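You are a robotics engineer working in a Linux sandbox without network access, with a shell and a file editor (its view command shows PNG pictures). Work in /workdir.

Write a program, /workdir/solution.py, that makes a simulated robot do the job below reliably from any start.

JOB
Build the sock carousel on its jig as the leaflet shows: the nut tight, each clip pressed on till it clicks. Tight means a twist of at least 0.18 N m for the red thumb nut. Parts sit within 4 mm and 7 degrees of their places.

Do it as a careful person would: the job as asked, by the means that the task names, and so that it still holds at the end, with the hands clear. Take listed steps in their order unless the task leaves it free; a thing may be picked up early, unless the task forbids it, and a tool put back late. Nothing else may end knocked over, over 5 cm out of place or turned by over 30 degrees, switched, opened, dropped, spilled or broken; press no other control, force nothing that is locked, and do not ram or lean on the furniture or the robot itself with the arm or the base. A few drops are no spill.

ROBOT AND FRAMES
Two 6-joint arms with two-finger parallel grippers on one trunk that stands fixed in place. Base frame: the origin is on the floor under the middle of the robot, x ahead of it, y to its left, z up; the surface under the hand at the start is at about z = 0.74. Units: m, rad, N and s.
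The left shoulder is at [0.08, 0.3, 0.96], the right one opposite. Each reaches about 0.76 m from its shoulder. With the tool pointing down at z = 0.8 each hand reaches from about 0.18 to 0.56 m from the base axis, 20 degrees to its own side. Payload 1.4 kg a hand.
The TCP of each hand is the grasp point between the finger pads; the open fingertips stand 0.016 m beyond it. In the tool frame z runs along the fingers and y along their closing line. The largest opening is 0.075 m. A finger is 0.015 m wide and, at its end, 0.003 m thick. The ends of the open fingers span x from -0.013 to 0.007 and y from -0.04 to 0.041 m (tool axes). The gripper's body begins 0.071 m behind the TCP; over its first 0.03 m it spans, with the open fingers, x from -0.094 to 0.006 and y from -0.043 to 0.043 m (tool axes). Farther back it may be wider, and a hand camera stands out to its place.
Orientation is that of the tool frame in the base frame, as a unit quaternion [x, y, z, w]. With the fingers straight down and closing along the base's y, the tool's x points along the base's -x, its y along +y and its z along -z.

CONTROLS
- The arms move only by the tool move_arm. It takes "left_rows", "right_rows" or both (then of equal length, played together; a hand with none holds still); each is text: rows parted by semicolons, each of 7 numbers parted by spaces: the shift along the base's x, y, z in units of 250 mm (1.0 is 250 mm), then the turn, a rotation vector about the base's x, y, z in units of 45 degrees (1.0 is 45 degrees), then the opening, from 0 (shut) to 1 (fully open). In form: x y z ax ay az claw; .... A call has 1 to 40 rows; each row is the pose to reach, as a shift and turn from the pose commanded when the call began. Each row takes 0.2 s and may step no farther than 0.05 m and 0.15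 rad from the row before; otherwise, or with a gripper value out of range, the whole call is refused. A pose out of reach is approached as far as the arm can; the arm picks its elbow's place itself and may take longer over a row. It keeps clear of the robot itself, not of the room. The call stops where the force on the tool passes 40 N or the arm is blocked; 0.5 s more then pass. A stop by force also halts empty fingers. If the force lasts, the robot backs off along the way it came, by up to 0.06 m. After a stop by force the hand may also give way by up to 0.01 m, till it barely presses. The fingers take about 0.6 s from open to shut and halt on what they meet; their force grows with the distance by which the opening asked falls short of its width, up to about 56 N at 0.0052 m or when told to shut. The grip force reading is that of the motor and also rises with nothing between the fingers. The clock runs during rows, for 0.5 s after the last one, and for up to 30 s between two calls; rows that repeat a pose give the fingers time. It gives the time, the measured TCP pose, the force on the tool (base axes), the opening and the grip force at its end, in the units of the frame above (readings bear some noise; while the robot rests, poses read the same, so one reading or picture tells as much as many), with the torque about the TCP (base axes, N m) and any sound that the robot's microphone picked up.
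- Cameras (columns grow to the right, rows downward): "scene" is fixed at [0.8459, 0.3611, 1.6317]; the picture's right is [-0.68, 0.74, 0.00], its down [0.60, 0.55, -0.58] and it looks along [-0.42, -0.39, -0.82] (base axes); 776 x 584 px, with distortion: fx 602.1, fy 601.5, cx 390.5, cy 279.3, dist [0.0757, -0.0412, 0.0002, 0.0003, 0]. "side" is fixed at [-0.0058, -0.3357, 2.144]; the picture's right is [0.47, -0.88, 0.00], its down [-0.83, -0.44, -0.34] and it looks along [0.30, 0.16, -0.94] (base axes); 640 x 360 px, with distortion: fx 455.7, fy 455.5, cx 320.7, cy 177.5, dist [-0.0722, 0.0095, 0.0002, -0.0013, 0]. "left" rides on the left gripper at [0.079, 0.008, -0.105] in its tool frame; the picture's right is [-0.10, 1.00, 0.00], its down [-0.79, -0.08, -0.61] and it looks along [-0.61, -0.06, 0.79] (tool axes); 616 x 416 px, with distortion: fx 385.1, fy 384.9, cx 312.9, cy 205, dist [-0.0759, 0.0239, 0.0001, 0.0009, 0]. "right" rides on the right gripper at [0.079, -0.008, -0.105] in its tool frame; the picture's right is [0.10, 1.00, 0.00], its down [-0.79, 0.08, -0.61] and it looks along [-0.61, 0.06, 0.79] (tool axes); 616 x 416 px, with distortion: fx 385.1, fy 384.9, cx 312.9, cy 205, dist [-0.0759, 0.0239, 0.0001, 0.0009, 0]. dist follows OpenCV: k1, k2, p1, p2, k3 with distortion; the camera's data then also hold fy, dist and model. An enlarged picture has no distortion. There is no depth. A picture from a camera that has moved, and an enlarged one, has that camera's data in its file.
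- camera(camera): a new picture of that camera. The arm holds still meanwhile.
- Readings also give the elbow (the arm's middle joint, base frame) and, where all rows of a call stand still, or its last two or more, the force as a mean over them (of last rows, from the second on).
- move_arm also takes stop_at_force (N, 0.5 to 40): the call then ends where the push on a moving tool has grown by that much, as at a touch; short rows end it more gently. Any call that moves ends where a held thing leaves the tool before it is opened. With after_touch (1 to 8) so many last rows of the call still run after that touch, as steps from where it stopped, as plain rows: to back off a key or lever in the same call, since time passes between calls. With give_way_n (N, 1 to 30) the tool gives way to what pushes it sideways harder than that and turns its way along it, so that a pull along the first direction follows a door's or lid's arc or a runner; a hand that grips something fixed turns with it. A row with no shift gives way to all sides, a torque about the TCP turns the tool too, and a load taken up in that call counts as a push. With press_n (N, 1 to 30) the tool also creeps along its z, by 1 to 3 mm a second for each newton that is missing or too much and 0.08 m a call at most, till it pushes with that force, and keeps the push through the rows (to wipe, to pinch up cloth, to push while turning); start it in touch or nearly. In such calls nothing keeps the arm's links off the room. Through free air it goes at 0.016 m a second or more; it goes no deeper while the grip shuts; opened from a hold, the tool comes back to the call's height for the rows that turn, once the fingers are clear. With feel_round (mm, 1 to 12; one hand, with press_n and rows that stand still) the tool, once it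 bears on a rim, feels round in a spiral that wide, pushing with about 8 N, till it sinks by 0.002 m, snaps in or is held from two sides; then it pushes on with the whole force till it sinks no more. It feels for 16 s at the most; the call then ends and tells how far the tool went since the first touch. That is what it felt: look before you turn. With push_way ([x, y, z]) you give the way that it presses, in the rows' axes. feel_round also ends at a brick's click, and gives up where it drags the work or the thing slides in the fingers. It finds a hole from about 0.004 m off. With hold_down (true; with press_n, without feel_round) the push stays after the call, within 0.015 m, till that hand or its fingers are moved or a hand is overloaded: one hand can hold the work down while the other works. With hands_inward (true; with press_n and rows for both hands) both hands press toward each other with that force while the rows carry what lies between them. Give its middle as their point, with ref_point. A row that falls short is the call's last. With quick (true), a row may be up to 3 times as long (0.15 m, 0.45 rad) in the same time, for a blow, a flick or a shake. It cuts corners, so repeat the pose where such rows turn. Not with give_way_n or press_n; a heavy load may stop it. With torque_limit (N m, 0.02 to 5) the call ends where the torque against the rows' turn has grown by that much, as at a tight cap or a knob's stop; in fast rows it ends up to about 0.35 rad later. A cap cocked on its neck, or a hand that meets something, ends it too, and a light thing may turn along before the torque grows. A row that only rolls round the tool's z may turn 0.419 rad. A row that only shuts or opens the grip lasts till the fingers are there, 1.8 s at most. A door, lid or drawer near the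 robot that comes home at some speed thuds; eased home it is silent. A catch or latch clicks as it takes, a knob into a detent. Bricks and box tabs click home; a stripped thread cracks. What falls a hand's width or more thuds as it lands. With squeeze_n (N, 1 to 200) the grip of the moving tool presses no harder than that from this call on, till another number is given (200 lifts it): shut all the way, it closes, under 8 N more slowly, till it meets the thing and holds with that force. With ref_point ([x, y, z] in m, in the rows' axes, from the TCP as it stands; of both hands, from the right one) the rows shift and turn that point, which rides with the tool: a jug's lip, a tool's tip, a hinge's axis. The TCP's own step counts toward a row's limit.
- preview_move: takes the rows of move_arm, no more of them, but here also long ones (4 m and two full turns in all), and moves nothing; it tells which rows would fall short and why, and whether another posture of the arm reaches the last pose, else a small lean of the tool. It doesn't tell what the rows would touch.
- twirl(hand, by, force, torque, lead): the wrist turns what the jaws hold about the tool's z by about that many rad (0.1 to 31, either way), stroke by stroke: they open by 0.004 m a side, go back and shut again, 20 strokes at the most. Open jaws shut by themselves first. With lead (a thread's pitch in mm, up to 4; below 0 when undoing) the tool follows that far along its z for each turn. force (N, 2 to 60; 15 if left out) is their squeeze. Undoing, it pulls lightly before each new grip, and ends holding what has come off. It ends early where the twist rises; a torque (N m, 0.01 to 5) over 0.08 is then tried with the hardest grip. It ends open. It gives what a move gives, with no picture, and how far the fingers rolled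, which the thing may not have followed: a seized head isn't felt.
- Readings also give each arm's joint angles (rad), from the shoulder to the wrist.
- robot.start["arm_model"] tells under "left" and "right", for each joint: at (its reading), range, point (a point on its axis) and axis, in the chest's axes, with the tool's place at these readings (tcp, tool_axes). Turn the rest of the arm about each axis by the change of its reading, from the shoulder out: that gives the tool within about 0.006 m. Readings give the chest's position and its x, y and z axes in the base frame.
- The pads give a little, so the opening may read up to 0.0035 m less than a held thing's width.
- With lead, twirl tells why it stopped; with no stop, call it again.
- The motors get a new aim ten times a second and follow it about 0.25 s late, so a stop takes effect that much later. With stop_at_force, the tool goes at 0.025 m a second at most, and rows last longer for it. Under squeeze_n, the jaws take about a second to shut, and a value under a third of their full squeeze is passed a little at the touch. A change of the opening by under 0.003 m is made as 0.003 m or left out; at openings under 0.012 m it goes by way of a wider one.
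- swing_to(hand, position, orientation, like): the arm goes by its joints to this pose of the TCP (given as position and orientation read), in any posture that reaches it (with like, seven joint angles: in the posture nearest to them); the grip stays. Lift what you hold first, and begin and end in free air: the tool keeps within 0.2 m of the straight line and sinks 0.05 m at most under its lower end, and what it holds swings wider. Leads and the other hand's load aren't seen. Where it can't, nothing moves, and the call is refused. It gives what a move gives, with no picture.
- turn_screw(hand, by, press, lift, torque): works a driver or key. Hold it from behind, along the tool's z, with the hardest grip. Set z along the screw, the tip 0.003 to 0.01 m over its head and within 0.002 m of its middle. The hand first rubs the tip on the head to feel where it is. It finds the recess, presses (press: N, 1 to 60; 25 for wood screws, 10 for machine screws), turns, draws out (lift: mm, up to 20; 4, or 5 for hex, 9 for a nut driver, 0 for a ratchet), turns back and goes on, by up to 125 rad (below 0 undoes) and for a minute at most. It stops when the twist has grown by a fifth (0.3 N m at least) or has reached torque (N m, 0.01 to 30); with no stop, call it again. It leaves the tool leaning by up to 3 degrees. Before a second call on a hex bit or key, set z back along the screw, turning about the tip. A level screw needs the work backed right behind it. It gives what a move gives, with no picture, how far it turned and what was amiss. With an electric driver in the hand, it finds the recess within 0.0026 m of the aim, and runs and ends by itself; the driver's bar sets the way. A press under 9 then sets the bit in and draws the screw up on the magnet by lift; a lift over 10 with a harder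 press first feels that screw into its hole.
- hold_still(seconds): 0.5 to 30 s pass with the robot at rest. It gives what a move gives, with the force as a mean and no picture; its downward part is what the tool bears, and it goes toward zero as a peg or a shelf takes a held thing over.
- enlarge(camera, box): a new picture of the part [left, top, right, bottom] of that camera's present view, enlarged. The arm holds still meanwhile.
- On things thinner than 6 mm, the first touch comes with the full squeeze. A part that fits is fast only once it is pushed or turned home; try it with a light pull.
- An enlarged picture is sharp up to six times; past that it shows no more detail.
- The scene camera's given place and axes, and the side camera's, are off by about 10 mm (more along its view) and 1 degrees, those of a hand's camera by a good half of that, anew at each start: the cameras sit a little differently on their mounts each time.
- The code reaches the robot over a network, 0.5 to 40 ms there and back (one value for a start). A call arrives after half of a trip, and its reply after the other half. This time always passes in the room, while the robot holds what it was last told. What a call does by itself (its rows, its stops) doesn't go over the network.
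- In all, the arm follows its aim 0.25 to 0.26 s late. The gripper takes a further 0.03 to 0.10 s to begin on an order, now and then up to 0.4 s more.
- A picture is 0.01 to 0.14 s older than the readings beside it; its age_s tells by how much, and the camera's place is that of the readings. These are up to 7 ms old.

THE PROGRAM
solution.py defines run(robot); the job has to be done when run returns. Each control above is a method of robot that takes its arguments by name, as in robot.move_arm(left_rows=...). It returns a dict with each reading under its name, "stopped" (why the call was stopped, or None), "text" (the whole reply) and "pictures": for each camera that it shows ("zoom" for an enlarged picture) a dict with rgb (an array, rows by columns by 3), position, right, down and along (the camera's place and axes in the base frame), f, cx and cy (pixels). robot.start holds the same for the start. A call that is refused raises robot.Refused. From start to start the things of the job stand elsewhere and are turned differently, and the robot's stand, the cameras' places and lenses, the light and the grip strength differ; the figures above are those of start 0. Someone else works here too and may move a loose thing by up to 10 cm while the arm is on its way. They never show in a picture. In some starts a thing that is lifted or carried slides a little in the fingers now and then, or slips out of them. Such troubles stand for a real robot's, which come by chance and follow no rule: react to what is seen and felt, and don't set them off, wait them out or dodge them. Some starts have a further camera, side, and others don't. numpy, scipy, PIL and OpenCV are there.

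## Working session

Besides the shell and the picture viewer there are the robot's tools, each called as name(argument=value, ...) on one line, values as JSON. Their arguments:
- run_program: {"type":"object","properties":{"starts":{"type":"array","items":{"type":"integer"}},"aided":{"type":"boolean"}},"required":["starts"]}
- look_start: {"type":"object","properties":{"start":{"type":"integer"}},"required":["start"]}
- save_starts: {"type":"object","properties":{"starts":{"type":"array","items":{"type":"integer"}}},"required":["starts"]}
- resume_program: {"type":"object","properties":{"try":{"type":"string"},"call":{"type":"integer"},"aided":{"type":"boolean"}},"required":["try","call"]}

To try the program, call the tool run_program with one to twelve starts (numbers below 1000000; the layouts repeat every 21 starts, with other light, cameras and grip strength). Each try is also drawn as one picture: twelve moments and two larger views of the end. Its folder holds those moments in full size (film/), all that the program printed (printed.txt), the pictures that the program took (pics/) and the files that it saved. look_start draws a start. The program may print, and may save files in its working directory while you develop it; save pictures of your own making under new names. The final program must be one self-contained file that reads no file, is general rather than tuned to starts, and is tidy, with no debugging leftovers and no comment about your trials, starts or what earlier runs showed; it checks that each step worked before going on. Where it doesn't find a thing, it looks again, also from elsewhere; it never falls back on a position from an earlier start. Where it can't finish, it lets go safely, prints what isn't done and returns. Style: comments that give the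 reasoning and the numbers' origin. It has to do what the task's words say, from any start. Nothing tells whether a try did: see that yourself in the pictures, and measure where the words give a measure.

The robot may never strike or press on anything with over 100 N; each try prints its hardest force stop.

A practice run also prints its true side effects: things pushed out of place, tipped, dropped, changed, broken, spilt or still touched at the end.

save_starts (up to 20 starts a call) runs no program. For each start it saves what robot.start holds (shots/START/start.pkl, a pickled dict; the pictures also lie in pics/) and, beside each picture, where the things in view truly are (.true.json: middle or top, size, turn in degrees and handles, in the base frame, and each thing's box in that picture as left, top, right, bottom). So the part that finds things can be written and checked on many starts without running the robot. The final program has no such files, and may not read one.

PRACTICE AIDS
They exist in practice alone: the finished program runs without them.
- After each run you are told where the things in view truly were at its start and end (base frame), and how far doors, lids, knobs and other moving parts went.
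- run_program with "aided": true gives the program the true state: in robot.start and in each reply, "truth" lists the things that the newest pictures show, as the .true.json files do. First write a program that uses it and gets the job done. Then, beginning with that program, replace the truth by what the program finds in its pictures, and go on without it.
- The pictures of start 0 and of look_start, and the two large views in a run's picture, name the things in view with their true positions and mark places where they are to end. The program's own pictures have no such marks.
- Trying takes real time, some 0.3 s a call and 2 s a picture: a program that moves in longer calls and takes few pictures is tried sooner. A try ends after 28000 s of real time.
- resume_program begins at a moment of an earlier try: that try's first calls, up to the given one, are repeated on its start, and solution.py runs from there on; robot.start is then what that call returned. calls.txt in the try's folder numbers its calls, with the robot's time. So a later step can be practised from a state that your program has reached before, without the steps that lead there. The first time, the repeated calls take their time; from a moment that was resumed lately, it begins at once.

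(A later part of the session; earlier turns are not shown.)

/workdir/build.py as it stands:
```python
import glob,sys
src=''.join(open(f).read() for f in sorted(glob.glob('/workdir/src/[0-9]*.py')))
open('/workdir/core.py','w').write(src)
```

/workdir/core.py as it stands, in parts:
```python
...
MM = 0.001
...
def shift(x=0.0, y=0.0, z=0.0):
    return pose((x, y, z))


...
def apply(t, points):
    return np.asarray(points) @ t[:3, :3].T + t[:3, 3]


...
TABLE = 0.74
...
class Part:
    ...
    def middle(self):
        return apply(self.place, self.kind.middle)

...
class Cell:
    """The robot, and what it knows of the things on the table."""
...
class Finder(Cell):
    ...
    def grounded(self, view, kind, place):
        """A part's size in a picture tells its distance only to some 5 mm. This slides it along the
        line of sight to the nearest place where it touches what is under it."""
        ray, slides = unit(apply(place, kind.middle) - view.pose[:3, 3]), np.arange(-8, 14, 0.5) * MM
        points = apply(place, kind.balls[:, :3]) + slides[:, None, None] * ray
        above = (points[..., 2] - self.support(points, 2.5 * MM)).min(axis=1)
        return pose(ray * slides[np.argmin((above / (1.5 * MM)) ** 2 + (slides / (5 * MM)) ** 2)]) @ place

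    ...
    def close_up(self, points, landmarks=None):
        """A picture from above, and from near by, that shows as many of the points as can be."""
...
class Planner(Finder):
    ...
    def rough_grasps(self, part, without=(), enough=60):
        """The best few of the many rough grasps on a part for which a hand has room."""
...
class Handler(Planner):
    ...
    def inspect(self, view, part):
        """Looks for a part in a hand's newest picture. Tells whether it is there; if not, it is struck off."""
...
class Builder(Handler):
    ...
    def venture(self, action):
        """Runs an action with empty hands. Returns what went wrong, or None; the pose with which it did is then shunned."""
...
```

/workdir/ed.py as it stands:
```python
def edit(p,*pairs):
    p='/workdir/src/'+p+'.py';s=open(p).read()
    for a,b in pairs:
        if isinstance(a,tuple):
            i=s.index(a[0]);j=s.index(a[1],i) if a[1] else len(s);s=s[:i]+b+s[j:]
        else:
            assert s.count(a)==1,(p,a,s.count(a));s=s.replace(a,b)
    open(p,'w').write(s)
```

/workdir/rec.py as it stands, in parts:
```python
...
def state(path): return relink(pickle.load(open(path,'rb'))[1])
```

run_program(starts=[21,63,42,84,105,39,60,81,22,24,35], aided=true)

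```text
start 21: the program ran to its end; ended at 261 s after 128 calls; force stops 0; side effects: none; picture: runs/037_start21/film.png
truly, at the start (base frame, m): carousel arm middle [0.434, 0.199, 0.75], turned 5.0 degrees; carousel arm middle [0.537, 0.332, 0.75], turned -11.0 degrees; carousel arm middle [0.607, 0.035, 0.75], turned -87.0 degrees; carousel arm middle [0.379, 0.094, 0.75], turned -87.0 degrees; carousel arm middle [0.385, 0.268, 0.75], turned -34.0 degrees; clamp disc middle [0.618, 0.261, 0.746], turned 115.0 degrees; red thumb nut middle [0.516, 0.119, 0.748], turned 167.0 degrees; yellow sock clip middle [0.361, -0.33, 0.758], turned 73.0 degrees; yellow sock clip middle [0.316, -0.515, 0.746], turned -21.0 degrees; yellow sock clip middle [0.406, -0.431, 0.758], turned 133.0 degrees; yellow sock clip middle [0.272, -0.455, 0.746], turned 54.0 degrees; yellow sock clip middle [0.526, -0.336, 0.758], turned -19.0 degrees; blue sock clip middle [0.477, -0.512, 0.748], turned -100.0 degrees; blue sock clip middle [0.453, -0.486, 0.748], turned 69.0 degrees; blue sock clip middle [0.354, -0.279, 0.748], turned 44.0 degrees; blue sock clip middle [0.611, -0.252, 0.748], turned -55.0 degrees
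truly, at the end (base frame, m): carousel arm middle [0.434, 0.199, 0.75], turned 5.0 degrees; carousel arm middle [0.537, 0.332, 0.75], turned -11.0 degrees; carousel arm middle [0.607, 0.035, 0.75], turned -87.0 degrees; carousel arm middle [0.38, 0.094, 0.75], turned -87.0 degrees; carousel arm middle [0.385, 0.268, 0.75], turned -34.0 degrees; clamp disc middle [0.618, 0.261, 0.746], turned 115.0 degrees; red thumb nut middle [0.516, 0.119, 0.748], turned 167.0 degrees; yellow sock clip middle [0.361, -0.33, 0.758], turned 73.0 degrees; yellow sock clip middle [0.316, -0.515, 0.746], turned -21.0 degrees; yellow sock clip middle [0.406, -0.431, 0.758], turned 133.0 degrees; yellow sock clip middle [0.272, -0.455, 0.746], turned 54.0 degrees; yellow sock clip middle [0.526, -0.336, 0.758], turned -19.0 degrees; blue sock clip middle [0.477, -0.512, 0.748], turned -100.0 degrees; blue sock clip middle [0.453, -0.486, 0.748], turned 69.0 degrees; blue sock clip middle [0.354, -0.279, 0.748], turned 44.0 degrees; blue sock clip middle [0.611, -0.252, 0.748], turned -55.0 degrees
[5, 1, 1, 5, 5]
[0, 0, 0, 0, 0] 128 calls, wall 553 cpu 77 []

start 63: the program ran to its end; ended at 288 s after 145 calls; force stops 0; side effects: none; picture: runs/037_start63/film.png
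truly, at the start (base frame, m): carousel arm middle [0.434, 0.199, 0.75], turned 5.0 degrees; carousel arm middle [0.537, 0.332, 0.75], turned -11.0 degrees; carousel arm middle [0.607, 0.035, 0.75], turned -87.0 degrees; carousel arm middle [0.379, 0.094, 0.75], turned -87.0 degrees; carousel arm middle [0.385, 0.268, 0.75], turned -34.0 degrees; clamp disc middle [0.618, 0.261, 0.746], turned 115.0 degrees; red thumb nut middle [0.516, 0.119, 0.748], turned 167.0 degrees; yellow sock clip middle [0.361, -0.33, 0.758], turned 73.0 degrees; yellow sock clip middle [0.316, -0.515, 0.746], turned -21.0 degrees; yellow sock clip middle [0.406, -0.431, 0.758], turned 133.0 degrees; yellow sock clip middle [0.272, -0.455, 0.746], turned 54.0 degrees; yellow sock clip middle [0.526, -0.336, 0.758], turned -19.0 degrees; blue sock clip middle [0.477, -0.512, 0.748], turned -100.0 degrees; blue sock clip middle [0.453, -0.486, 0.748], turned 69.0 degrees; blue sock clip middle [0.354, -0.279, 0.748], turned 44.0 degrees; blue sock clip middle [0.611, -0.252, 0.748], turned -55.0 degrees
truly, at the end (base frame, m): carousel arm middle [0.434, 0.199, 0.75], turned 5.0 degrees; carousel arm middle [0.541, 0.334, 0.75], turned -10.0 degrees; carousel arm middle [0.607, 0.035, 0.75], turned -87.0 degrees; carousel arm middle [0.379, 0.094, 0.75], turned -87.0 degrees; carousel arm middle [0.385, 0.268, 0.75], turned -34.0 degrees; clamp disc middle [0.618, 0.261, 0.746], turned 115.0 degrees; red thumb nut middle [0.516, 0.119, 0.748], turned 167.0 degrees; yellow sock clip middle [0.361, -0.33, 0.758], turned 73.0 degrees; yellow sock clip middle [0.316, -0.515, 0.746], turned -21.0 degrees; yellow sock clip middle [0.406, -0.431, 0.758], turned 133.0 degrees; yellow sock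 clip middle [0.272, -0.455, 0.746], turned 54.0 degrees; yellow sock clip middle [0.526, -0.336, 0.758], turned -19.0 degrees; blue sock clip middle [0.477, -0.512, 0.748], turned -100.0 degrees; blue sock clip middle [0.453, -0.486, 0.748], turned 69.0 degrees; blue sock clip middle [0.354, -0.279, 0.748], turned 44.0 degrees; blue sock clip middle [0.611, -0.252, 0.748], turned -55.0 degrees
[5, 1, 1, 5, 5]
[0, 0, 0, 0, 0] 145 calls, wall 592 cpu 80 []

start 42: the program ran to its end; ended at 246 s after 126 calls; force stops 0; side effects: none; picture: runs/037_start42/film.png
truly, at the start (base frame, m): carousel arm middle [0.434, 0.199, 0.75], turned 5.0 degrees; carousel arm middle [0.537, 0.332, 0.75], turned -11.0 degrees; carousel arm middle [0.607, 0.035, 0.75], turned -87.0 degrees; carousel arm middle [0.379, 0.094, 0.75], turned -87.0 degrees; carousel arm middle [0.385, 0.268, 0.75], turned -34.0 degrees; clamp disc middle [0.618, 0.261, 0.746], turned 115.0 degrees; red thumb nut middle [0.516, 0.119, 0.748], turned 167.0 degrees; yellow sock clip middle [0.361, -0.33, 0.758], turned 73.0 degrees; yellow sock clip middle [0.316, -0.515, 0.746], turned -21.0 degrees; yellow sock clip middle [0.406, -0.431, 0.758], turned 133.0 degrees; yellow sock clip middle [0.272, -0.455, 0.746], turned 54.0 degrees; yellow sock clip middle [0.526, -0.336, 0.758], turned -19.0 degrees; blue sock clip middle [0.477, -0.512, 0.748], turned -100.0 degrees; blue sock clip middle [0.453, -0.486, 0.748], turned 69.0 degrees; blue sock clip middle [0.354, -0.279, 0.748], turned 44.0 degrees; blue sock clip middle [0.611, -0.252, 0.748], turned -55.0 degrees
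truly, at the end (base frame, m): carousel arm middle [0.434, 0.199, 0.75], turned 5.0 degrees; carousel arm middle [0.537, 0.332, 0.75], turned -11.0 degrees; carousel arm middle [0.607, 0.035, 0.75], turned -87.0 degrees; carousel arm middle [0.381, 0.087, 0.75], turned -87.0 degrees; carousel arm middle [0.385, 0.268, 0.75], turned -34.0 degrees; clamp disc middle [0.618, 0.261, 0.746], turned 115.0 degrees; red thumb nut middle [0.516, 0.119, 0.748], turned 167.0 degrees; yellow sock clip middle [0.361, -0.33, 0.758], turned 73.0 degrees; yellow sock clip middle [0.316, -0.515, 0.746], turned -21.0 degrees; yellow sock clip middle [0.406, -0.431, 0.758], turned 133.0 degrees; yellow sock clip middle [0.272, -0.455, 0.746], turned 54.0 degrees; yellow sock clip middle [0.526, -0.336, 0.758], turned -19.0 degrees; blue sock clip middle [0.477, -0.512, 0.748], turned -100.0 degrees; blue sock clip middle [0.453, -0.486, 0.748], turned 69.0 degrees; blue sock clip middle [0.354, -0.279, 0.748], turned 44.0 degrees; blue sock clip middle [0.611, -0.252, 0.748], turned -55.0 degrees
[5, 1, 1, 5, 5]
[0, 0, 0, 0, 0] 126 calls, wall 503 cpu 72 []

start 84: the program ran to its end; ended at 293 s after 161 calls; force stops 0; side effects: none; picture: runs/037_start84/film.png
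truly, at the start (base frame, m): carousel arm middle [0.434, 0.199, 0.75], turned 5.0 degrees; carousel arm middle [0.537, 0.332, 0.75], turned -11.0 degrees; carousel arm middle [0.607, 0.035, 0.75], turned -87.0 degrees; carousel arm middle [0.379, 0.094, 0.75], turned -87.0 degrees; carousel arm middle [0.385, 0.268, 0.75], turned -34.0 degrees; clamp disc middle [0.618, 0.261, 0.746], turned 115.0 degrees; red thumb nut middle [0.516, 0.119, 0.748], turned 167.0 degrees; yellow sock clip middle [0.361, -0.33, 0.758], turned 73.0 degrees; yellow sock clip middle [0.316, -0.515, 0.746], turned -21.0 degrees; yellow sock clip middle [0.406, -0.431, 0.758], turned 133.0 degrees; yellow sock clip middle [0.272, -0.455, 0.746], turned 54.0 degrees; yellow sock clip middle [0.526, -0.336, 0.758], turned -19.0 degrees; blue sock clip middle [0.477, -0.512, 0.748], turned -100.0 degrees; blue sock clip middle [0.453, -0.486, 0.748], turned 69.0 degrees; blue sock clip middle [0.354, -0.279, 0.748], turned 44.0 degrees; blue sock clip middle [0.611, -0.252, 0.748], turned -55.0 degrees
truly, at the end (base frame, m): carousel arm middle [0.434, 0.199, 0.75], turned 5.0 degrees; carousel arm middle [0.54, 0.333, 0.75], turned -11.0 degrees; carousel arm middle [0.607, 0.035, 0.75], turned -87.0 degrees; carousel arm middle [0.379, 0.094, 0.75], turned -87.0 degrees; carousel arm middle [0.385, 0.268, 0.75], turned -34.0 degrees; clamp disc middle [0.618, 0.261, 0.746], turned 115.0 degrees; red thumb nut middle [0.516, 0.119, 0.748], turned 167.0 degrees; yellow sock clip middle [0.361, -0.33, 0.758], turned 73.0 degrees; yellow sock clip middle [0.316, -0.515, 0.746], turned -21.0 degrees; yellow sock clip middle [0.406, -0.431, 0.758], turned 133.0 degrees; yellow sock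 clip middle [0.272, -0.455, 0.746], turned 54.0 degrees; yellow sock clip middle [0.526, -0.336, 0.758], turned -19.0 degrees; blue sock clip middle [0.477, -0.512, 0.748], turned -100.0 degrees; blue sock clip middle [0.453, -0.486, 0.748], turned 69.0 degrees; blue sock clip middle [0.354, -0.279, 0.748], turned 44.0 degrees; blue sock clip middle [0.611, -0.252, 0.748], turned -55.0 degrees
[5, 1, 1, 5, 5]
[0, 0, 0, 0, 0] 161 calls, wall 553 cpu 55 []

start 105: the program ran to its end; ended at 242 s after 127 calls; force stops 0; side effects: none; picture: runs/037_start105/film.png
truly, at the start (base frame, m): carousel arm middle [0.434, 0.199, 0.75], turned 5.0 degrees; carousel arm middle [0.537, 0.332, 0.75], turned -11.0 degrees; carousel arm middle [0.607, 0.035, 0.75], turned -87.0 degrees; carousel arm middle [0.379, 0.094, 0.75], turned -87.0 degrees; carousel arm middle [0.385, 0.268, 0.75], turned -34.0 degrees; clamp disc middle [0.618, 0.261, 0.746], turned 115.0 degrees; red thumb nut middle [0.516, 0.119, 0.748], turned 167.0 degrees; yellow sock clip middle [0.361, -0.33, 0.758], turned 73.0 degrees; yellow sock clip middle [0.316, -0.515, 0.746], turned -21.0 degrees; yellow sock clip middle [0.406, -0.431, 0.758], turned 133.0 degrees; yellow sock clip middle [0.272, -0.455, 0.746], turned 54.0 degrees; yellow sock clip middle [0.526, -0.336, 0.758], turned -19.0 degrees; blue sock clip middle [0.477, -0.512, 0.748], turned -100.0 degrees; blue sock clip middle [0.453, -0.486, 0.748], turned 69.0 degrees; blue sock clip middle [0.354, -0.279, 0.748], turned 44.0 degrees; blue sock clip middle [0.611, -0.252, 0.748], turned -55.0 degrees
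truly, at the end (base frame, m): carousel arm middle [0.434, 0.199, 0.75], turned 5.0 degrees; carousel arm middle [0.537, 0.332, 0.75], turned -11.0 degrees; carousel arm middle [0.607, 0.035, 0.75], turned -87.0 degrees; carousel arm middle [0.38, 0.095, 0.75], turned -87.0 degrees; carousel arm middle [0.385, 0.268, 0.75], turned -34.0 degrees; clamp disc middle [0.618, 0.261, 0.746], turned 115.0 degrees; red thumb nut middle [0.516, 0.119, 0.748], turned 167.0 degrees; yellow sock clip middle [0.361, -0.33, 0.758], turned 73.0 degrees; yellow sock clip middle [0.316, -0.515, 0.746], turned -21.0 degrees; yellow sock clip middle [0.406, -0.431, 0.758], turned 133.0 degrees; yellow sock clip middle [0.272, -0.455, 0.746], turned 54.0 degrees; yellow sock clip middle [0.526, -0.336, 0.758], turned -19.0 degrees; blue sock clip middle [0.477, -0.512, 0.748], turned -100.0 degrees; blue sock clip middle [0.453, -0.486, 0.748], turned 69.0 degrees; blue sock clip middle [0.354, -0.279, 0.748], turned 44.0 degrees; blue sock clip middle [0.611, -0.252, 0.748], turned -55.0 degrees
[5, 1, 1, 5, 5]
[0, 0, 0, 0, 0] 127 calls, wall 470 cpu 47 []

start 39: the program ran to its end; ended at 227 s after 126 calls; force stops 0; side effects: none; picture: runs/037_start39/film.png
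truly, at the start (base frame, m): carousel arm middle [0.514, 0.142, 0.75], turned 42.0 degrees; carousel arm middle [0.538, -0.144, 0.75], turned -93.0 degrees; carousel arm middle [0.293, 0.174, 0.75], turned -115.0 degrees; carousel arm middle [0.227, 0.423, 0.75], turned -3.0 degrees; carousel arm middle [0.472, 0.26, 0.75], turned -169.0 degrees; clamp disc middle [0.232, 0.059, 0.746], turned 35.0 degrees; red thumb nut middle [0.187, 0.261, 0.748], turned -128.0 degrees; yellow sock clip middle [0.492, -0.275, 0.746], turned 35.0 degrees; yellow sock clip middle [0.199, -0.31, 0.746], turned 33.0 degrees; yellow sock clip middle [0.234, -0.292, 0.746], turned 133.0 degrees; yellow sock clip middle [0.175, -0.397, 0.746], turned 97.0 degrees; yellow sock clip middle [0.272, -0.421, 0.758], turned 50.0 degrees; blue sock clip middle [0.347, -0.368, 0.76], turned -139.0 degrees; blue sock clip middle [0.18, -0.132, 0.748], turned 160.0 degrees; blue sock clip middle [0.358, -0.269, 0.748], turned -62.0 degrees; blue sock clip middle [0.441, -0.45, 0.76], turned -173.0 degrees
truly, at the end (base frame, m): carousel arm middle [0.514, 0.142, 0.75], turned 42.0 degrees; carousel arm middle [0.538, -0.144, 0.75], turned -93.0 degrees; carousel arm middle [0.293, 0.174, 0.75], turned -115.0 degrees; carousel arm middle [0.227, 0.423, 0.75], turned -3.0 degrees; carousel arm middle [0.476, 0.259, 0.75], turned -169.0 degrees; clamp disc middle [0.232, 0.059, 0.746], turned 35.0 degrees; red thumb nut middle [0.187, 0.261, 0.748], turned -128.0 degrees; yellow sock clip middle [0.492, -0.275, 0.746], turned 35.0 degrees; yellow sock clip middle [0.199, -0.31, 0.746], turned 33.0 degrees; yellow sock clip middle [0.234, -0.292, 0.746], turned 133.0 degrees; yellow sock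 clip middle [0.175, -0.397, 0.746], turned 97.0 degrees; yellow sock clip middle [0.272, -0.421, 0.758], turned 50.0 degrees; blue sock clip middle [0.347, -0.368, 0.76], turned -139.0 degrees; blue sock clip middle [0.471, -0.51, 0.748], turned 61.0 degrees; blue sock clip middle [0.358, -0.269, 0.748], turned -62.0 degrees; blue sock clip middle [0.441, -0.45, 0.76], turned -173.0 degrees
[5, 1, 1, 5, 5]
[0, 0, 0, 0, 0] 126 calls, wall 468 cpu 53 []

start 60: the program ran to its end; ended at 366 s after 177 calls; force stops 0; side effects: none; picture: runs/037_start60/film.png
truly, at the start (base frame, m): carousel arm middle [0.514, 0.142, 0.75], turned 42.0 degrees; carousel arm middle [0.538, -0.144, 0.75], turned -93.0 degrees; carousel arm middle [0.293, 0.174, 0.75], turned -115.0 degrees; carousel arm middle [0.227, 0.423, 0.75], turned -3.0 degrees; carousel arm middle [0.472, 0.26, 0.75], turned -169.0 degrees; clamp disc middle [0.232, 0.059, 0.746], turned 35.0 degrees; red thumb nut middle [0.187, 0.261, 0.748], turned -128.0 degrees; yellow sock clip middle [0.492, -0.275, 0.746], turned 35.0 degrees; yellow sock clip middle [0.199, -0.31, 0.746], turned 33.0 degrees; yellow sock clip middle [0.234, -0.292, 0.746], turned 133.0 degrees; yellow sock clip middle [0.175, -0.397, 0.746], turned 97.0 degrees; yellow sock clip middle [0.272, -0.421, 0.758], turned 50.0 degrees; blue sock clip middle [0.347, -0.368, 0.76], turned -139.0 degrees; blue sock clip middle [0.18, -0.132, 0.748], turned 160.0 degrees; blue sock clip middle [0.358, -0.269, 0.748], turned -62.0 degrees; blue sock clip middle [0.441, -0.45, 0.76], turned -173.0 degrees
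truly, at the end (base frame, m): carousel arm middle [0.514, 0.142, 0.75], turned 42.0 degrees; carousel arm middle [0.538, -0.144, 0.75], turned -93.0 degrees; carousel arm middle [0.293, 0.173, 0.75], turned -114.0 degrees; carousel arm middle [0.227, 0.423, 0.75], turned -3.0 degrees; carousel arm middle [0.468, 0.259, 0.75], turned -169.0 degrees; clamp disc middle [0.232, 0.059, 0.746], turned 35.0 degrees; red thumb nut middle [0.187, 0.261, 0.748], turned -128.0 degrees; yellow sock clip middle [0.492, -0.275, 0.746], turned 35.0 degrees; yellow sock clip middle [0.199, -0.31, 0.746], turned 33.0 degrees; yellow sock clip middle [0.234, -0.292, 0.746], turned 133.0 degrees; yellow sock clip middle [0.17, -0.471, 0.746], turned 65.0 degrees; yellow sock clip middle [0.272, -0.421, 0.758], turned 50.0 degrees; blue sock clip middle [0.347, -0.368, 0.76], turned -139.0 degrees; blue sock clip middle [0.464, -0.521, 0.748], turned 60.0 degrees; blue sock clip middle [0.358, -0.269, 0.748], turned -62.0 degrees; blue sock clip middle [0.441, -0.45, 0.76], turned -173.0 degrees
[5, 1, 1, 5, 5]
[0, 0, 0, 0, 0] 177 calls, wall 650 cpu 89 []

start 81: the program ran to its end; ended at 229 s after 130 calls; force stops 0; side effects: none; picture: runs/037_start81/film.png
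truly, at the start (base frame, m): carousel arm middle [0.514, 0.142, 0.75], turned 42.0 degrees; carousel arm middle [0.538, -0.144, 0.75], turned -93.0 degrees; carousel arm middle [0.293, 0.174, 0.75], turned -115.0 degrees; carousel arm middle [0.227, 0.423, 0.75], turned -3.0 degrees; carousel arm middle [0.472, 0.26, 0.75], turned -169.0 degrees; clamp disc middle [0.232, 0.059, 0.746], turned 35.0 degrees; red thumb nut middle [0.187, 0.261, 0.748], turned -128.0 degrees; yellow sock clip middle [0.492, -0.275, 0.746], turned 35.0 degrees; yellow sock clip middle [0.199, -0.31, 0.746], turned 33.0 degrees; yellow sock clip middle [0.234, -0.292, 0.746], turned 133.0 degrees; yellow sock clip middle [0.175, -0.397, 0.746], turned 97.0 degrees; yellow sock clip middle [0.272, -0.421, 0.758], turned 50.0 degrees; blue sock clip middle [0.347, -0.368, 0.76], turned -139.0 degrees; blue sock clip middle [0.18, -0.132, 0.748], turned 160.0 degrees; blue sock clip middle [0.358, -0.269, 0.748], turned -62.0 degrees; blue sock clip middle [0.441, -0.45, 0.76], turned -173.0 degrees
truly, at the end (base frame, m): carousel arm middle [0.514, 0.142, 0.75], turned 42.0 degrees; carousel arm middle [0.538, -0.144, 0.75], turned -93.0 degrees; carousel arm middle [0.293, 0.174, 0.75], turned -115.0 degrees; carousel arm middle [0.227, 0.423, 0.75], turned -3.0 degrees; carousel arm middle [0.474, 0.26, 0.75], turned -169.0 degrees; clamp disc middle [0.232, 0.059, 0.746], turned 35.0 degrees; red thumb nut middle [0.187, 0.261, 0.748], turned -128.0 degrees; yellow sock clip middle [0.492, -0.275, 0.746], turned 35.0 degrees; yellow sock clip middle [0.199, -0.31, 0.746], turned 33.0 degrees; yellow sock clip middle [0.234, -0.292, 0.746], turned 133.0 degrees; yellow sock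 clip middle [0.175, -0.397, 0.746], turned 97.0 degrees; yellow sock clip middle [0.272, -0.421, 0.758], turned 50.0 degrees; blue sock clip middle [0.347, -0.368, 0.76], turned -139.0 degrees; blue sock clip middle [0.268, -0.564, 0.748], turned 27.0 degrees; blue sock clip middle [0.358, -0.269, 0.748], turned -62.0 degrees; blue sock clip middle [0.441, -0.45, 0.76], turned -173.0 degrees
[5, 1, 1, 5, 5]
[0, 0, 0, 0, 0] 130 calls, wall 472 cpu 53 []

start 22: the program ran to its end; ended at 202 s after 108 calls; force stops 0; side effects: none; picture: runs/037_start22/film.png
truly, at the start (base frame, m): carousel arm middle [0.299, 0.226, 0.75], turned -39.0 degrees; carousel arm middle [0.486, 0.536, 0.75], turned 127.0 degrees; carousel arm middle [0.037, 0.61, 0.75], turned 163.0 degrees; carousel arm middle [0.275, 0.702, 0.75], turned -2.0 degrees; carousel arm middle [0.241, 0.398, 0.75], turned 52.0 degrees; clamp disc middle [0.325, 0.492, 0.746], turned 9.0 degrees; red thumb nut middle [0.174, 0.63, 0.748], turned -80.0 degrees; yellow sock clip middle [0.32, 0.157, 0.746], turned 45.0 degrees; yellow sock clip middle [0.444, 0.119, 0.746], turned 129.0 degrees; yellow sock clip middle [0.648, 0.155, 0.758], turned 91.0 degrees; yellow sock clip middle [0.673, 0.003, 0.746], turned 64.0 degrees; yellow sock clip middle [0.649, -0.022, 0.746], turned 89.0 degrees; blue sock clip middle [0.754, 0.178, 0.748], turned -78.0 degrees; blue sock clip middle [0.577, -0.083, 0.748], turned -170.0 degrees; blue sock clip middle [0.549, 0.139, 0.76], turned -60.0 degrees; blue sock clip middle [0.631, 0.372, 0.748], turned -133.0 degrees
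truly, at the end (base frame, m): carousel arm middle [0.299, 0.226, 0.75], turned -39.0 degrees; carousel arm middle [0.486, 0.536, 0.75], turned 127.0 degrees; carousel arm middle [0.037, 0.61, 0.75], turned 163.0 degrees; carousel arm middle [0.275, 0.702, 0.75], turned -2.0 degrees; carousel arm middle [0.241, 0.398, 0.75], turned 52.0 degrees; clamp disc middle [0.325, 0.492, 0.746], turned 9.0 degrees; red thumb nut middle [0.174, 0.63, 0.748], turned -80.0 degrees; yellow sock clip middle [0.32, 0.157, 0.746], turned 45.0 degrees; yellow sock clip middle [0.444, 0.119, 0.746], turned 129.0 degrees; yellow sock clip middle [0.648, 0.155, 0.758], turned 91.0 degrees; yellow sock clip middle [0.673, 0.003, 0.746], turned 64.0 degrees; yellow sock clip middle [0.649, -0.022, 0.746], turned 89.0 degrees; blue sock clip middle [0.342, 0.551, 0.748], turned -8.0 degrees; blue sock clip middle [0.577, -0.083, 0.748], turned -170.0 degrees; blue sock clip middle [0.549, 0.139, 0.76], turned -60.0 degrees; blue sock clip middle [0.631, 0.372, 0.748], turned -133.0 degrees
[5, 1, 1, 5, 5]
[0, 0, 0, 0, 0] 108 calls, wall 401 cpu 46 []

start 24: the program ran to its end; ended at 296 s after 131 calls; force stops 0; side effects: none; picture: runs/037_start24/film.png
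truly, at the start (base frame, m): carousel arm middle [0.353, 0.239, 0.75], turned 179.0 degrees; carousel arm middle [0.322, 0.042, 0.75], turned -89.0 degrees; carousel arm middle [0.63, 0.099, 0.75], turned 32.0 degrees; carousel arm middle [0.431, 0.444, 0.75], turned 88.0 degrees; carousel arm middle [0.531, 0.481, 0.75], turned 40.0 degrees; clamp disc middle [0.48, 0.24, 0.746], turned -125.0 degrees; red thumb nut middle [0.677, 0.27, 0.748], turned -111.0 degrees; yellow sock clip middle [0.498, -0.13, 0.746], turned 21.0 degrees; yellow sock clip middle [0.331, -0.056, 0.746], turned 109.0 degrees; yellow sock clip middle [0.375, -0.332, 0.747], turned -1.0 degrees; yellow sock clip middle [0.426, -0.104, 0.746], turned 148.0 degrees; yellow sock clip middle [0.604, -0.195, 0.746], turned -87.0 degrees; blue sock clip middle [0.272, -0.07, 0.748], turned -94.0 degrees; blue sock clip middle [0.393, -0.237, 0.76], turned 52.0 degrees; blue sock clip middle [0.314, -0.217, 0.76], turned 144.0 degrees; blue sock clip middle [0.62, -0.07, 0.748], turned 178.0 degrees
truly, at the end (base frame, m): carousel arm middle [0.353, 0.239, 0.75], turned 179.0 degrees; carousel arm middle [0.322, 0.042, 0.75], turned -89.0 degrees; carousel arm middle [0.621, 0.164, 0.75], turned 19.0 degrees; carousel arm middle [0.429, 0.451, 0.75], turned 89.0 degrees; carousel arm middle [0.531, 0.481, 0.75], turned 40.0 degrees; clamp disc middle [0.48, 0.24, 0.746], turned -125.0 degrees; red thumb nut middle [0.677, 0.27, 0.748], turned -111.0 degrees; yellow sock clip middle [0.498, -0.13, 0.746], turned 21.0 degrees; yellow sock clip middle [0.331, -0.056, 0.746], turned 109.0 degrees; yellow sock clip middle [0.375, -0.332, 0.747], turned -1.0 degrees; yellow sock clip middle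 [0.426, -0.104, 0.746], turned 148.0 degrees; yellow sock clip middle [0.604, -0.195, 0.746], turned -87.0 degrees; blue sock clip middle [0.272, -0.07, 0.748], turned -94.0 degrees; blue sock clip middle [0.393, -0.237, 0.76], turned 52.0 degrees; blue sock clip middle [0.314, -0.217, 0.76], turned 144.0 degrees; blue sock clip middle [0.62, -0.07, 0.748], turned 178.0 degrees
[5, 1, 1, 5, 5]
[0, 0, 0, 0, 0] 131 calls, wall 625 cpu 116 ['91 there is no room for a push']

start 35: the program ran to its end; ended at 220 s after 121 calls; force stops 0; side effects: none; picture: runs/037_start35/film.png
truly, at the start (base frame, m): carousel arm middle [0.497, 0.216, 0.75], turned 113.0 degrees; carousel arm middle [0.66, 0.312, 0.75], turned -78.0 degrees; carousel arm middle [0.499, 0.478, 0.75], turned -19.0 degrees; carousel arm middle [0.475, 0.361, 0.75], turned -176.0 degrees; carousel arm middle [0.312, 0.098, 0.75], turned -134.0 degrees; clamp disc middle [0.627, 0.054, 0.746], turned -9.0 degrees; red thumb nut middle [0.408, 0.182, 0.748], turned -55.0 degrees; yellow sock clip middle [0.312, -0.204, 0.746], turned -152.0 degrees; yellow sock clip middle [0.628, -0.129, 0.746], turned 109.0 degrees; yellow sock clip middle [0.411, -0.341, 0.758], turned -13.0 degrees; yellow sock clip middle [0.628, -0.314, 0.746], turned 67.0 degrees; yellow sock clip middle [0.309, -0.28, 0.758], turned -24.0 degrees; blue sock clip middle [0.392, -0.402, 0.748], turned -63.0 degrees; blue sock clip middle [0.399, -0.191, 0.748], turned 131.0 degrees; blue sock clip middle [0.485, -0.296, 0.76], turned 169.0 degrees; blue sock clip middle [0.387, -0.271, 0.76], turned 176.0 degrees
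truly, at the end (base frame, m): carousel arm middle [0.497, 0.216, 0.75], turned 113.0 degrees; carousel arm middle [0.66, 0.312, 0.75], turned -78.0 degrees; carousel arm middle [0.499, 0.478, 0.75], turned -19.0 degrees; carousel arm middle [0.475, 0.361, 0.75], turned -176.0 degrees; carousel arm middle [0.312, 0.098, 0.75], turned -134.0 degrees; clamp disc middle [0.341, 0.399, 0.746], turned 132.0 degrees; red thumb nut middle [0.408, 0.182, 0.748], turned -55.0 degrees; yellow sock clip middle [0.312, -0.204, 0.746], turned -152.0 degrees; yellow sock clip middle [0.628, -0.129, 0.746], turned 109.0 degrees; yellow sock clip middle [0.411, -0.341, 0.758], turned -13.0 degrees; yellow sock clip middle [0.628, -0.314, 0.746], turned 67.0 degrees; yellow sock clip middle [0.309, -0.28, 0.758], turned -24.0 degrees; blue sock clip middle [0.392, -0.402, 0.748], turned -63.0 degrees; blue sock clip middle [0.399, -0.191, 0.748], turned 131.0 degrees; blue sock clip middle [0.485, -0.296, 0.76], turned 169.0 degrees; blue sock clip middle [0.387, -0.271, 0.76], turned 176.0 degrees
[5, 1, 1, 5, 5]
[0, 0, 0, 0, 0] 121 calls, wall 410 cpu 42 ["99 the fingers didn't close on the clamp disc"]
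```

```bash
cd /workdir; for s in 21 63 42 84 105 39 60 81 22 24 35; do echo == $s; grep -v "seen\|fixed" runs/037_start$s/trace.txt | cut -c1-210; done
```

```text
== 21
93 prepare [('blue clip', [606.0, -125.0, 748.0])] []
98 pin [72. 17. 36. 13.] 0.917 0.992 [ 605.2 -123.3  746.1] -3.404
103 pin [67. 30.] 1.0 1.0 [378.9  93.6 749.8] -0.546
107 take [  1.1  -0.2  -0.3   3.6 -12.   -9. ] 0.013 56.3 [0.4 0.8 0.9]
109 held 0.42 0.59 [-0.6  0.1 -0.9  0.6  0.4  0.3] 13.3 0.071
109 shove left 1.612 0.202 [625.2  24.8 825.6] [ -7.3 -41.4   0. ] [ 0.5 -0.4 -0.8]
115 shoved [-0.3 -1.8  0.7] [-3.1  2.7 -0.2]
118 held 0.63 0.63 [ 0.1 -0.  -0.1 -0.2 -0.  -0.3] 13.3 0.083
121 set [ 2.1 -1.1  2.  -0.3 -0.4 -0. ] 5.46 [-1.5  0.   0.8]
128 prepare [] []
== 63
97 prepare [] ['blue clip']
108 prepare [('blue clip', [606.0, -124.0, 747.0])] []
113 pin [62. 20. 34.  5.] 1.0 0.956 [ 607.2 -123.   744.6] -2.882
119 pin [63. 32.] 1.0 1.0 [538.5 335.5 750.4] -0.54
123 take [ 0.1  0.5 -0.4  0.7  0.5 -1. ] 0.013 55.9 [ 0.   0.3 -0.2]
125 held 0.61 0.61 [-0.1 -0.  -0.5 -0.5  0.2  0.2] 13.2 0.1
125 shove left 0.289 1.498 [626.6  20.2 819.4] [ -7.  -39.7   0. ] [ 0.5 -0.4 -0.8]
131 shoved [-0.2 -1.1 -0.3] [-2.6  2.6  0.9]
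134 held 0.68 0.68 [ 0.1  0.  -0.1  0.1  0.  -0. ] 13.2 0.1
137 set [ 2.8  0.7  1.   0.  -0.7 -0. ] 4.548 [-1.1  0.   2.6]
145 pin [62. 31. 36. 12.] 1.0 0.997 [ 601.2 -162.3  747.8] -2.961
145 prepare [] []
== 42
93 prepare [('blue clip', [603.0, -126.0, 748.0])] []
96 pin [69. 31. 32. 23.] 1.0 0.993 [ 605.  -124.1  746.9] -3.131
102 pin [65. 34.] 1.0 0.997 [379.4  94.8 751.3] -0.294
105 take [-0.4  0.4  0.8  3.5 -0.7  7.3] 0.013 55.7 [-0.3  1.  -0.1]
107 held 0.66 0.66 [-0.3  0.2 -0.4 -0.1  0.4  0.5] 13.1 0.1
107 shove left 2.454 -0.747 [628.4  14.6 821.3] [ -7.5 -42.8   0. ] [ 0.5 -0.4 -0.8]
113 shoved [-0.2 -1.2  0.9] [-3.7  2.7  0.2]
116 held 0.69 0.69 [ 0.1  0.  -0.1 -0.2  0.  -0. ] 13.1 0.1
119 set [ 2.4 -2.2  1.9 -0.6 -0.2 -0.3] 5.422 [-1.5  0.1  4. ]
126 prepare [] []
== 84
100 prepare [('blue clip', [606.0, -126.0, 747.0])] []
105 pin [65. 37. 35.  8.] 1.0 1.0 [ 609.1 -122.2  749.5] -3.41
109 pin [61. 27.] 1.0 1.0 [538.9 333.4 749.7] -0.874
112 take [ 0.2 -0.   0.4  2.6 -0.9 -0.8] 0.013 56.1 [-1.3 -0.4  0.8]
114 held 0.5 0.5 [ 0.4  0.1 -0.2 -0.3  0.5 -0.3] 13.2 0.0
114 shove left 3.36 -0.615 [624.4  14.6 825.9] [ -7.3 -41.4   0. ] [ 0.5 -0.4 -0.8]
118 shoved [1.4 0.5 0.4] [-4.1  2.  -0.4]
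121 held 0.46 0.46 [ 0.3  0.1 -0.2 -0.1 -0.2  0.4] 13.2 0.0
124 set [ 2.8  0.6  1.9  0.  -0.4 -0.2] 5.392 [-0.9 -0.2  1.4]
131 pin [64. 25. 34. 11.] 1.0 0.971 [ 602.3 -154.6  747.3] -3.656
131 prepare [('blue clip', [602.0, -155.0, 747.0])] []
136 pin [66. 32. 46. 22.] 1.0 0.978 [ 601.4 -153.   747.4] -2.979
136 prepare [('blue clip', [601.0, -153.0, 747.0])] []
141 pin [82. 28. 42. 16.] 1.0 0.988 [ 601.7 -155.5  747.5] -2.789
149 take [ 0.1  0.8 -0.3 -2.5 -2.9  3.1] 0.014 56.2 [-2.1 -0.7  1.7]
152 held 0.45 0.49 [ 6.   0.2 -2.6 -0.5  9.1  0.2] 13.9 0.08
154 held 0.51 0.61 [-0.6 -0.   0.6 -0.2  0.1 -0.2] 13.9 0.08
157 set [ 4.8  0.4  6.   0.8 -1.  -0.3] 9.507 [-1.6  0.4  5. ]
161 prepare [] []
== 105
92 prepare [('blue clip', [606.0, -122.0, 747.0])] []
97 pin [77. 30. 34. 15.] 1.0 0.986 [ 606.6 -122.   747.3] -3.145
102 pin [63. 24.] 1.0 1.0 [380.   95.5 750.3] -0.584
106 take [ 0.5  0.6  0.6  3.7  0.  -3.9] 0.013 56.2 [0.9 0.3 0. ]
108 held 0.55 0.55 [-0.3  0.3 -0.   0.  -0.2  0.1] 13.1 0.0
108 shove left 2.889 -1.016 [624.7   8.3 827.6] [ -7.  -39.9   0. ] [ 0.5 -0.4 -0.8]
114 shoved [1.1 0.7 1.3] [-8.2  7.3  0.8]
117 held 0.58 0.58 [-0. -0.  0.  0.  0.  0.] 13.1 0.0
120 set [ 0.7  0.1  1.5 -0.1 -0.1  0.1] 4.979 [0.2 0.9 4.2]
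127 prepare [] []
== 39
78 prepare [('blue clip', [180.0, -134.0, 747.0])] []
81 pin [65. 19. 39. 17.] 1.0 1.0 [ 179.6 -131.6  747.8] -2.717
86 pin [59. 24.] 1.0 1.0 [475.  260.7 749.9] -0.082
90 take [ 1.4 -1.1  0.2 -4.5 -1.9 -1.9] 0.013 57.3 [-2.1 -0.4  2. ]
92 held 0.59 0.59 [-0.5 -0.9 -0.4  0.6  0.3  0.1] 12.6 0.0
92 shove left 3.52 -1.238 [198.4 -95.9 870.5] [ 12.3 -70.    0. ] [-0.6 -0.5 -0.6]
96 shoved [ 0.3  1.8 -0.6] [-5.2  5.5  1.2]
99 held 0.65 0.65 [ 0.4  0.5  0.3 -0.2  0.3 -0.1] 12.6 0.0
101 set [ 6.2 -0.4  2.4 -0.2 -1.2  0.1] 5.92 [-2.  -0.1  2.5]
108 pin [76. 25. 34.  7.] 1.0 0.995 [ 169.2 -165.5  747.9] -3.286
108 prepare [('blue clip', [169.0, -166.0, 748.0])] []
112 pin [73. 25. 32. 10.] 1.0 0.977 [ 169.4 -165.6  747.4] -3.782
116 take [ 0.1 -1.   0.6 -4.1 -5.8  0.9] 0.016 57.0 [-0.2 -0.6  2.4]
119 held 0.34 0.43 [-8.2 -0.9 -4.6 -0.7 -0.4  0.3] 15.6 0.08
122 set [ 3.9 -0.6  6.1  1.  -0.9 -0. ] 9.562 [-2.7  0.   4.3]
126 prepare [] []
== 60
97 prepare [('blue clip', [181.0, -131.0, 748.0]), ('yellow clip', [178.0, -397.0, 748.0])] []
102 pin [75. 33. 48. 25.] 1.0 1.0 [ 175.  -396.1  746.9] -4.769
106 pin [63. 35.] 1.0 0.949 [297.1 176.5 749.6] 0.137
110 take [-0.8 -1.1 -0.7 -4.1  0.9 -0.1] 0.013 57.2 [0.1 0.4 0.5]
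112 held 0.47 0.47 [-0.8  0.5 -0.5 -0.2  0.1 -0.1] 12.6 -0.1
112 shove right 3.29 -1.986 [ 220.  -335.4  859.3] [ 13.4 -76.2   0. ] [-0.3 -0.8 -0.5]
116 shoved [-3.7  1.2 -2.6] [0.2 1.  0.5]
119 held 0.49 0.49 [-0.  -0.6  0.1  0.3  0.1  0.2] 12.6 -0.1
122 set [ 0.1  0.8  0.7  0.3 -0.   0.2] 4.198 [-0.1 -0.7  0.8]
129 pin [76. 29. 48. 29.] 1.0 0.991 [ 171.1 -470.6  747.4] -6.401
129 prepare [('blue clip', [181.0, -131.0, 748.0])] []
132 pin [63. 32. 40. 25.] 1.0 1.0 [ 181.2 -131.2  748. ] -3.071
137 pin [55. 28.] 1.0 1.0 [477.7 261.5 748. ] -0.084
140 take [-0.8 -0.7 -0.8 -4.8 -1.5 -6. ] 0.013 57.1 [-0.7  0.5  0.6]
142 held 0.61 0.61 [ 0.  -1.1 -0.3  0.9  0.4 -0.1] 12.9 0.0
142 shove left 3.131 -1.171 [ 193.3 -100.6  868.1] [ 11.4 -64.7   0. ] [-0.6 -0.4 -0.7]
147 shoved [1.6 1.4 0.3] [-2.3  1.8  0.8]
150 held 0.66 0.66 [ 0.3  0.2  0.  -0.1  0.2 -0.1] 12.9 0.0
152 set [ 1.  -1.2 -0.5 -0.1 -0.4 -0.3] 2.974 [-0.6 -0.9  1.1]
158 pin [67. 23. 43. 12.] 1.0 1.0 [ 175.  -156.7  748. ] -2.462
158 prepare [('blue clip', [175.0, -157.0, 748.0])] []
163 pin [71. 30. 42. 21.] 1.0 0.995 [ 173.9 -158.1  748.4] -2.801
167 take [ 0.2  0.1 -0.1  1.9 -2.2 -3.7] 0.015 57.2 [-0.6 -1.   2. ]
170 held 0.26 0.33 [1.8 0.2 1.  0.4 0.2 0.1] 15.3 0.08
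173 set [ 2.1 -0.2  6.9  1.  -1.  -0.2] 10.364 [-0.6  0.4  4.1]
177 prepare [] []
== 81
81 prepare [('blue clip', [181.0, -131.0, 747.0])] []
84 pin [67. 33. 45. 21.] 1.0 1.0 [ 182.6 -130.5  747.6] -1.36
89 pin [52. 29.] 1.0 1.0 [475.4 261.8 750.7] -0.135
92 take [-1.  -0.2  0.3 -3.9 -1.7 -5.6] 0.013 56.7 [-0.4  0.2  0.6]
94 held 0.58 0.58 [-0.  -1.6 -0.1  1.   0.2  0.2] 12.9 0.0
94 shove left 2.989 -1.512 [195.3 -90.  866.7] [ 11.8 -67.1   0. ] [-0.7 -0.4 -0.6]
99 shoved [-0.3  0.8 -2.5] [-2.8  2.2 -0.1]
102 held 0.63 0.63 [ 0.1  0.9 -0.  -0.6  0.1 -0.1] 12.6 0.0
104 set [ 2.9  1.3  1.7  0.1 -0.4  0. ] 5.23 [-0.5 -0.4  2.7]
111 pin [71. 19. 48. 25.] 1.0 1.0 [ 174.2 -160.1  748. ] -3.083
111 prepare [('blue clip', [174.0, -160.0, 748.0])] []
115 pin [65. 24. 33. 12.] 1.0 1.0 [ 173.8 -160.7  747.9] -2.814
120 take [ 0.1 -0.4  0.6 -5.  -3.3  4.5] 0.015 57.5 [-0.7 -0.1  3.5]
123 held 0.21 0.21 [-0.2 -0.8 -0.6 -0.3  0.1 -0.1] 14.7 0.08
126 set [ 2.3 -0.6  7.6  1.2 -1.7 -0.6] 11.134 [-3.9 -0.1  8.6]
130 prepare [] []
== 22
86 prepare [('blue clip', [756.0, 182.0, 748.0])] []
90 pin [52. 24. 26. 17.] 1.0 0.977 [755.5 181.9 748. ] -3.167
90 prepare [('blue clip', [756.0, 182.0, 748.0])] []
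94 pin [47. 27. 26. 14.] 1.0 0.949 [756.4 179.4 748.6] -2.924
99 take [-1.8 -1.1  1.5  0.1  3.3 -0.5] 0.015 59.8 [-1.5  0.1  2.1]
102 held 0.05 0.15 [ 7.4  0.1  5.5  0.   3.3 -0. ] 15.4 0.0
105 set [ 0.6 -1.6  2.  -0.1 -0.5 -0.1] 5.493 [-2.1 -1.7  5.5]
108 prepare [] []
== 24
84 prepare [('arm', [628.0, 99.0, 750.0])] []
88 pin [76. 45.] 1.0 0.989 [628.6  97.2 744.2] -1.254
88 prepare [('arm', [629.0, 97.0, 744.0])] []
91 pin [78. 54.] 1.0 0.983 [629.1  97.9 744.8] -1.009
91 TROUBLE there is no room for a push
91 prepare [('arm', [629.0, 98.0, 745.0])] []
96 pin [55. 33.] 1.0 1.0 [626.8 103.9 744.5] 0.447
96 prepare [('arm', [627.0, 104.0, 745.0])] []
102 pin [68. 60.] 0.983 0.994 [629.4  99.8 747.7] -0.451
106 pin [87. 58.] 0.467 1.0 [428.1 444.8 750.9] -0.698
110 take [ 1.8 -1.1  1.1  1.6 -4.8  0.4] 0.013 50.7 [-2.3 -0.2  2.9]
112 held 0.65 0.65 [-0.1 -0.   0.4  0.1  2.2  1.9] 13.3 -0.1
112 shove left 0.115 1.321 [590.   71.9 855.8] [-12.4  70.1   0. ] [ 0.4 -0.8 -0.3]
118 shoved [ 3.7 -1.5 -2.1] [ 1.  -0.4 -0.1]
121 held 0.66 0.66 [-0.1 -0.1  0.3  0.4  0.6 -0.3] 13.3 -0.1
123 set [ 0.8  3.9  1.4  1.4  0.1 -0.1] 4.937 [-1.8  0.9  1.7]
131 pin [65. 58.] 0.983 0.996 [620.2 164.7 747.3] 0.083
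131 prepare [] []
== 35
87 prepare [('clamp disc', [626.0, 53.0, 746.0])] []
92 pin [51.] 0.983 1.0 [626.7  54.8 747.5] 0.093
97 take [-0.6  1.4 -0.2 -2.6  1.   1.2] 0.0 45.3 [-2.  -0.4  1.3]
99 TROUBLE the fingers didn't close on the clamp disc
99 prepare [('clamp disc', [627.0, 55.0, 747.0])] []
103 pin [32.] 1.0 1.0 [641.4  53.5 745.1] -0.075
103 prepare [('clamp disc', [641.0, 53.0, 745.0])] []
107 pin [51.] 1.0 0.99 [641.4  52.5 745.9] -0.458
111 take [-0.9 -0.3  1.2 -2.  -0.7 -2.5] 0.025 59.1 [0.7 0.2 0.8]
115 held 0.09 0.43 [ 1.9  0.5  1.  -2.7 -0.   2.7] 24.9 0.0
118 set [ 1.1  0.3 -0.3  0.3 -0.2  0.1] 3.153 [-0.8  0.6  3.2]
121 prepare [] []
```

```bash
cd /workdir && cat > /tmp/e.py <<'EOF'
from ed import edit
edit('85_handle',('''        return self.inspect(self.close_up(apply(part.place, part.kind.body)), part)
''','''        view = self.close_up(apply(part.place, part.kind.body))
        if found := self.inspect(view, part):
            part.place = self.grounded(view, part.kind, part.place)
        return found
'''),
('''< -1 * MM):
            return False
''','''< -1 * MM):
            part.place = shift(z=max(TABLE - floor, 0)) @ part.place
            return False
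'''))
edit('90_build',('''        easy, searches = [], 0
''','''        easy, searches, enough = [], 0, 10
'''),
('''            # On the open table a part has hundreds of grasps; with under ten, one more obstacle may leave none.
            easy += [part for part in self.parts if part not in easy and len(self.rough_grasps(part, self.parts, 10)) >= 10]
''','''            # On the open table a part has hundreds of grasps; with under ten, one more obstacle may leave none.
            # One that has needed help is brought right out.
            easy += [part for part in self.parts if part not in easy and len(self.rough_grasps(part, self.parts, enough)) >= enough]
'''),
('''                self.venture(functools.partial(self.bring_out, self.random.choice(hard)))
''','''                self.venture(functools.partial(self.bring_out, self.random.choice(hard)))
                enough = 60
'''))
EOF
PYTHONPATH=. python /tmp/e.py && python build.py && cat > a16.py <<'EOF'
from dev import *
import rec,sys,time
Cell.trace=lambda *a:None
for s in sys.argv[1:]:
  c=rec.state(f'runs/037_start{s}/end.pkl')
  print(s,[(p.kind.name,p.middle[:2].round(2),n) for p in c.parts if (n:=len(c.rough_grasps(p,c.parts,60)))<100],flush=True)
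EOF
(OMP_NUM_THREADS=1 python a16.py 21 63 42 105 24 > o1.txt &  OMP_NUM_THREADS=1 python a16.py 39 60 22 35 > o2.txt; wait); cat o1.txt o2.txt
```

```text
21 [('blue clip', array([ 0.6 , -0.16]), 37)]
63 [('blue clip', array([ 0.61, -0.25]), 92), ('blue clip', array([ 0.6 , -0.16]), 18)]
42 [('blue clip', array([ 0.6 , -0.17]), 28)]
105 [('blue clip', array([ 0.61, -0.25]), 96), ('arm', array([0.52, 0.34]), 74), ('blue clip', array([ 0.6 , -0.16]), 13)]
24 [('blue clip', array([ 0.62, -0.07]), 80), ('yellow clip', array([ 0.6 , -0.19]), 65), ('blue clip', array([ 0.56, -0.08]), 83), ('thumb nut', array([0.68, 0.27]), 84), ('arm', array([0.62, 0.16]), 22)]
39 [('thumb nut', array([0.19, 0.26]), 49), ('yellow clip', array([ 0.2 , -0.31]), 35), ('yellow clip', array([ 0.23, -0.29]), 91), ('yellow clip', array([ 0.27, -0.42]), 97), ('yellow clip', array([ 0.18, -0.4 ]), 10), ('blue clip', array([ 0.23, -0.47]), 82), ('blue clip', array([ 0.36, -0.27]), 84)]
60 [('blue clip', array([ 0.35, -0.37]), 62), ('blue clip', array([ 0.36, -0.27]), 86), ('yellow clip', array([ 0.2 , -0.31]), 41), ('blue clip', array([ 0.23, -0.47]), 70), ('thumb nut', array([0.19, 0.26]), 71), ('yellow clip', array([ 0.27, -0.42]), 82), ('yellow clip', array([ 0.17, -0.47]), 82), ('yellow clip', array([ 0.24, -0.29]), 92)]
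22 [('arm', array([0.3 , 0.23]), 95), ('arm', array([0.24, 0.4 ]), 70), ('yellow clip', array([0.68, 0.  ]), 96)]
35 [('yellow clip', array([ 0.63, -0.13]), 64), ('blue clip', array([ 0.66, -0.06]), 61)]
```

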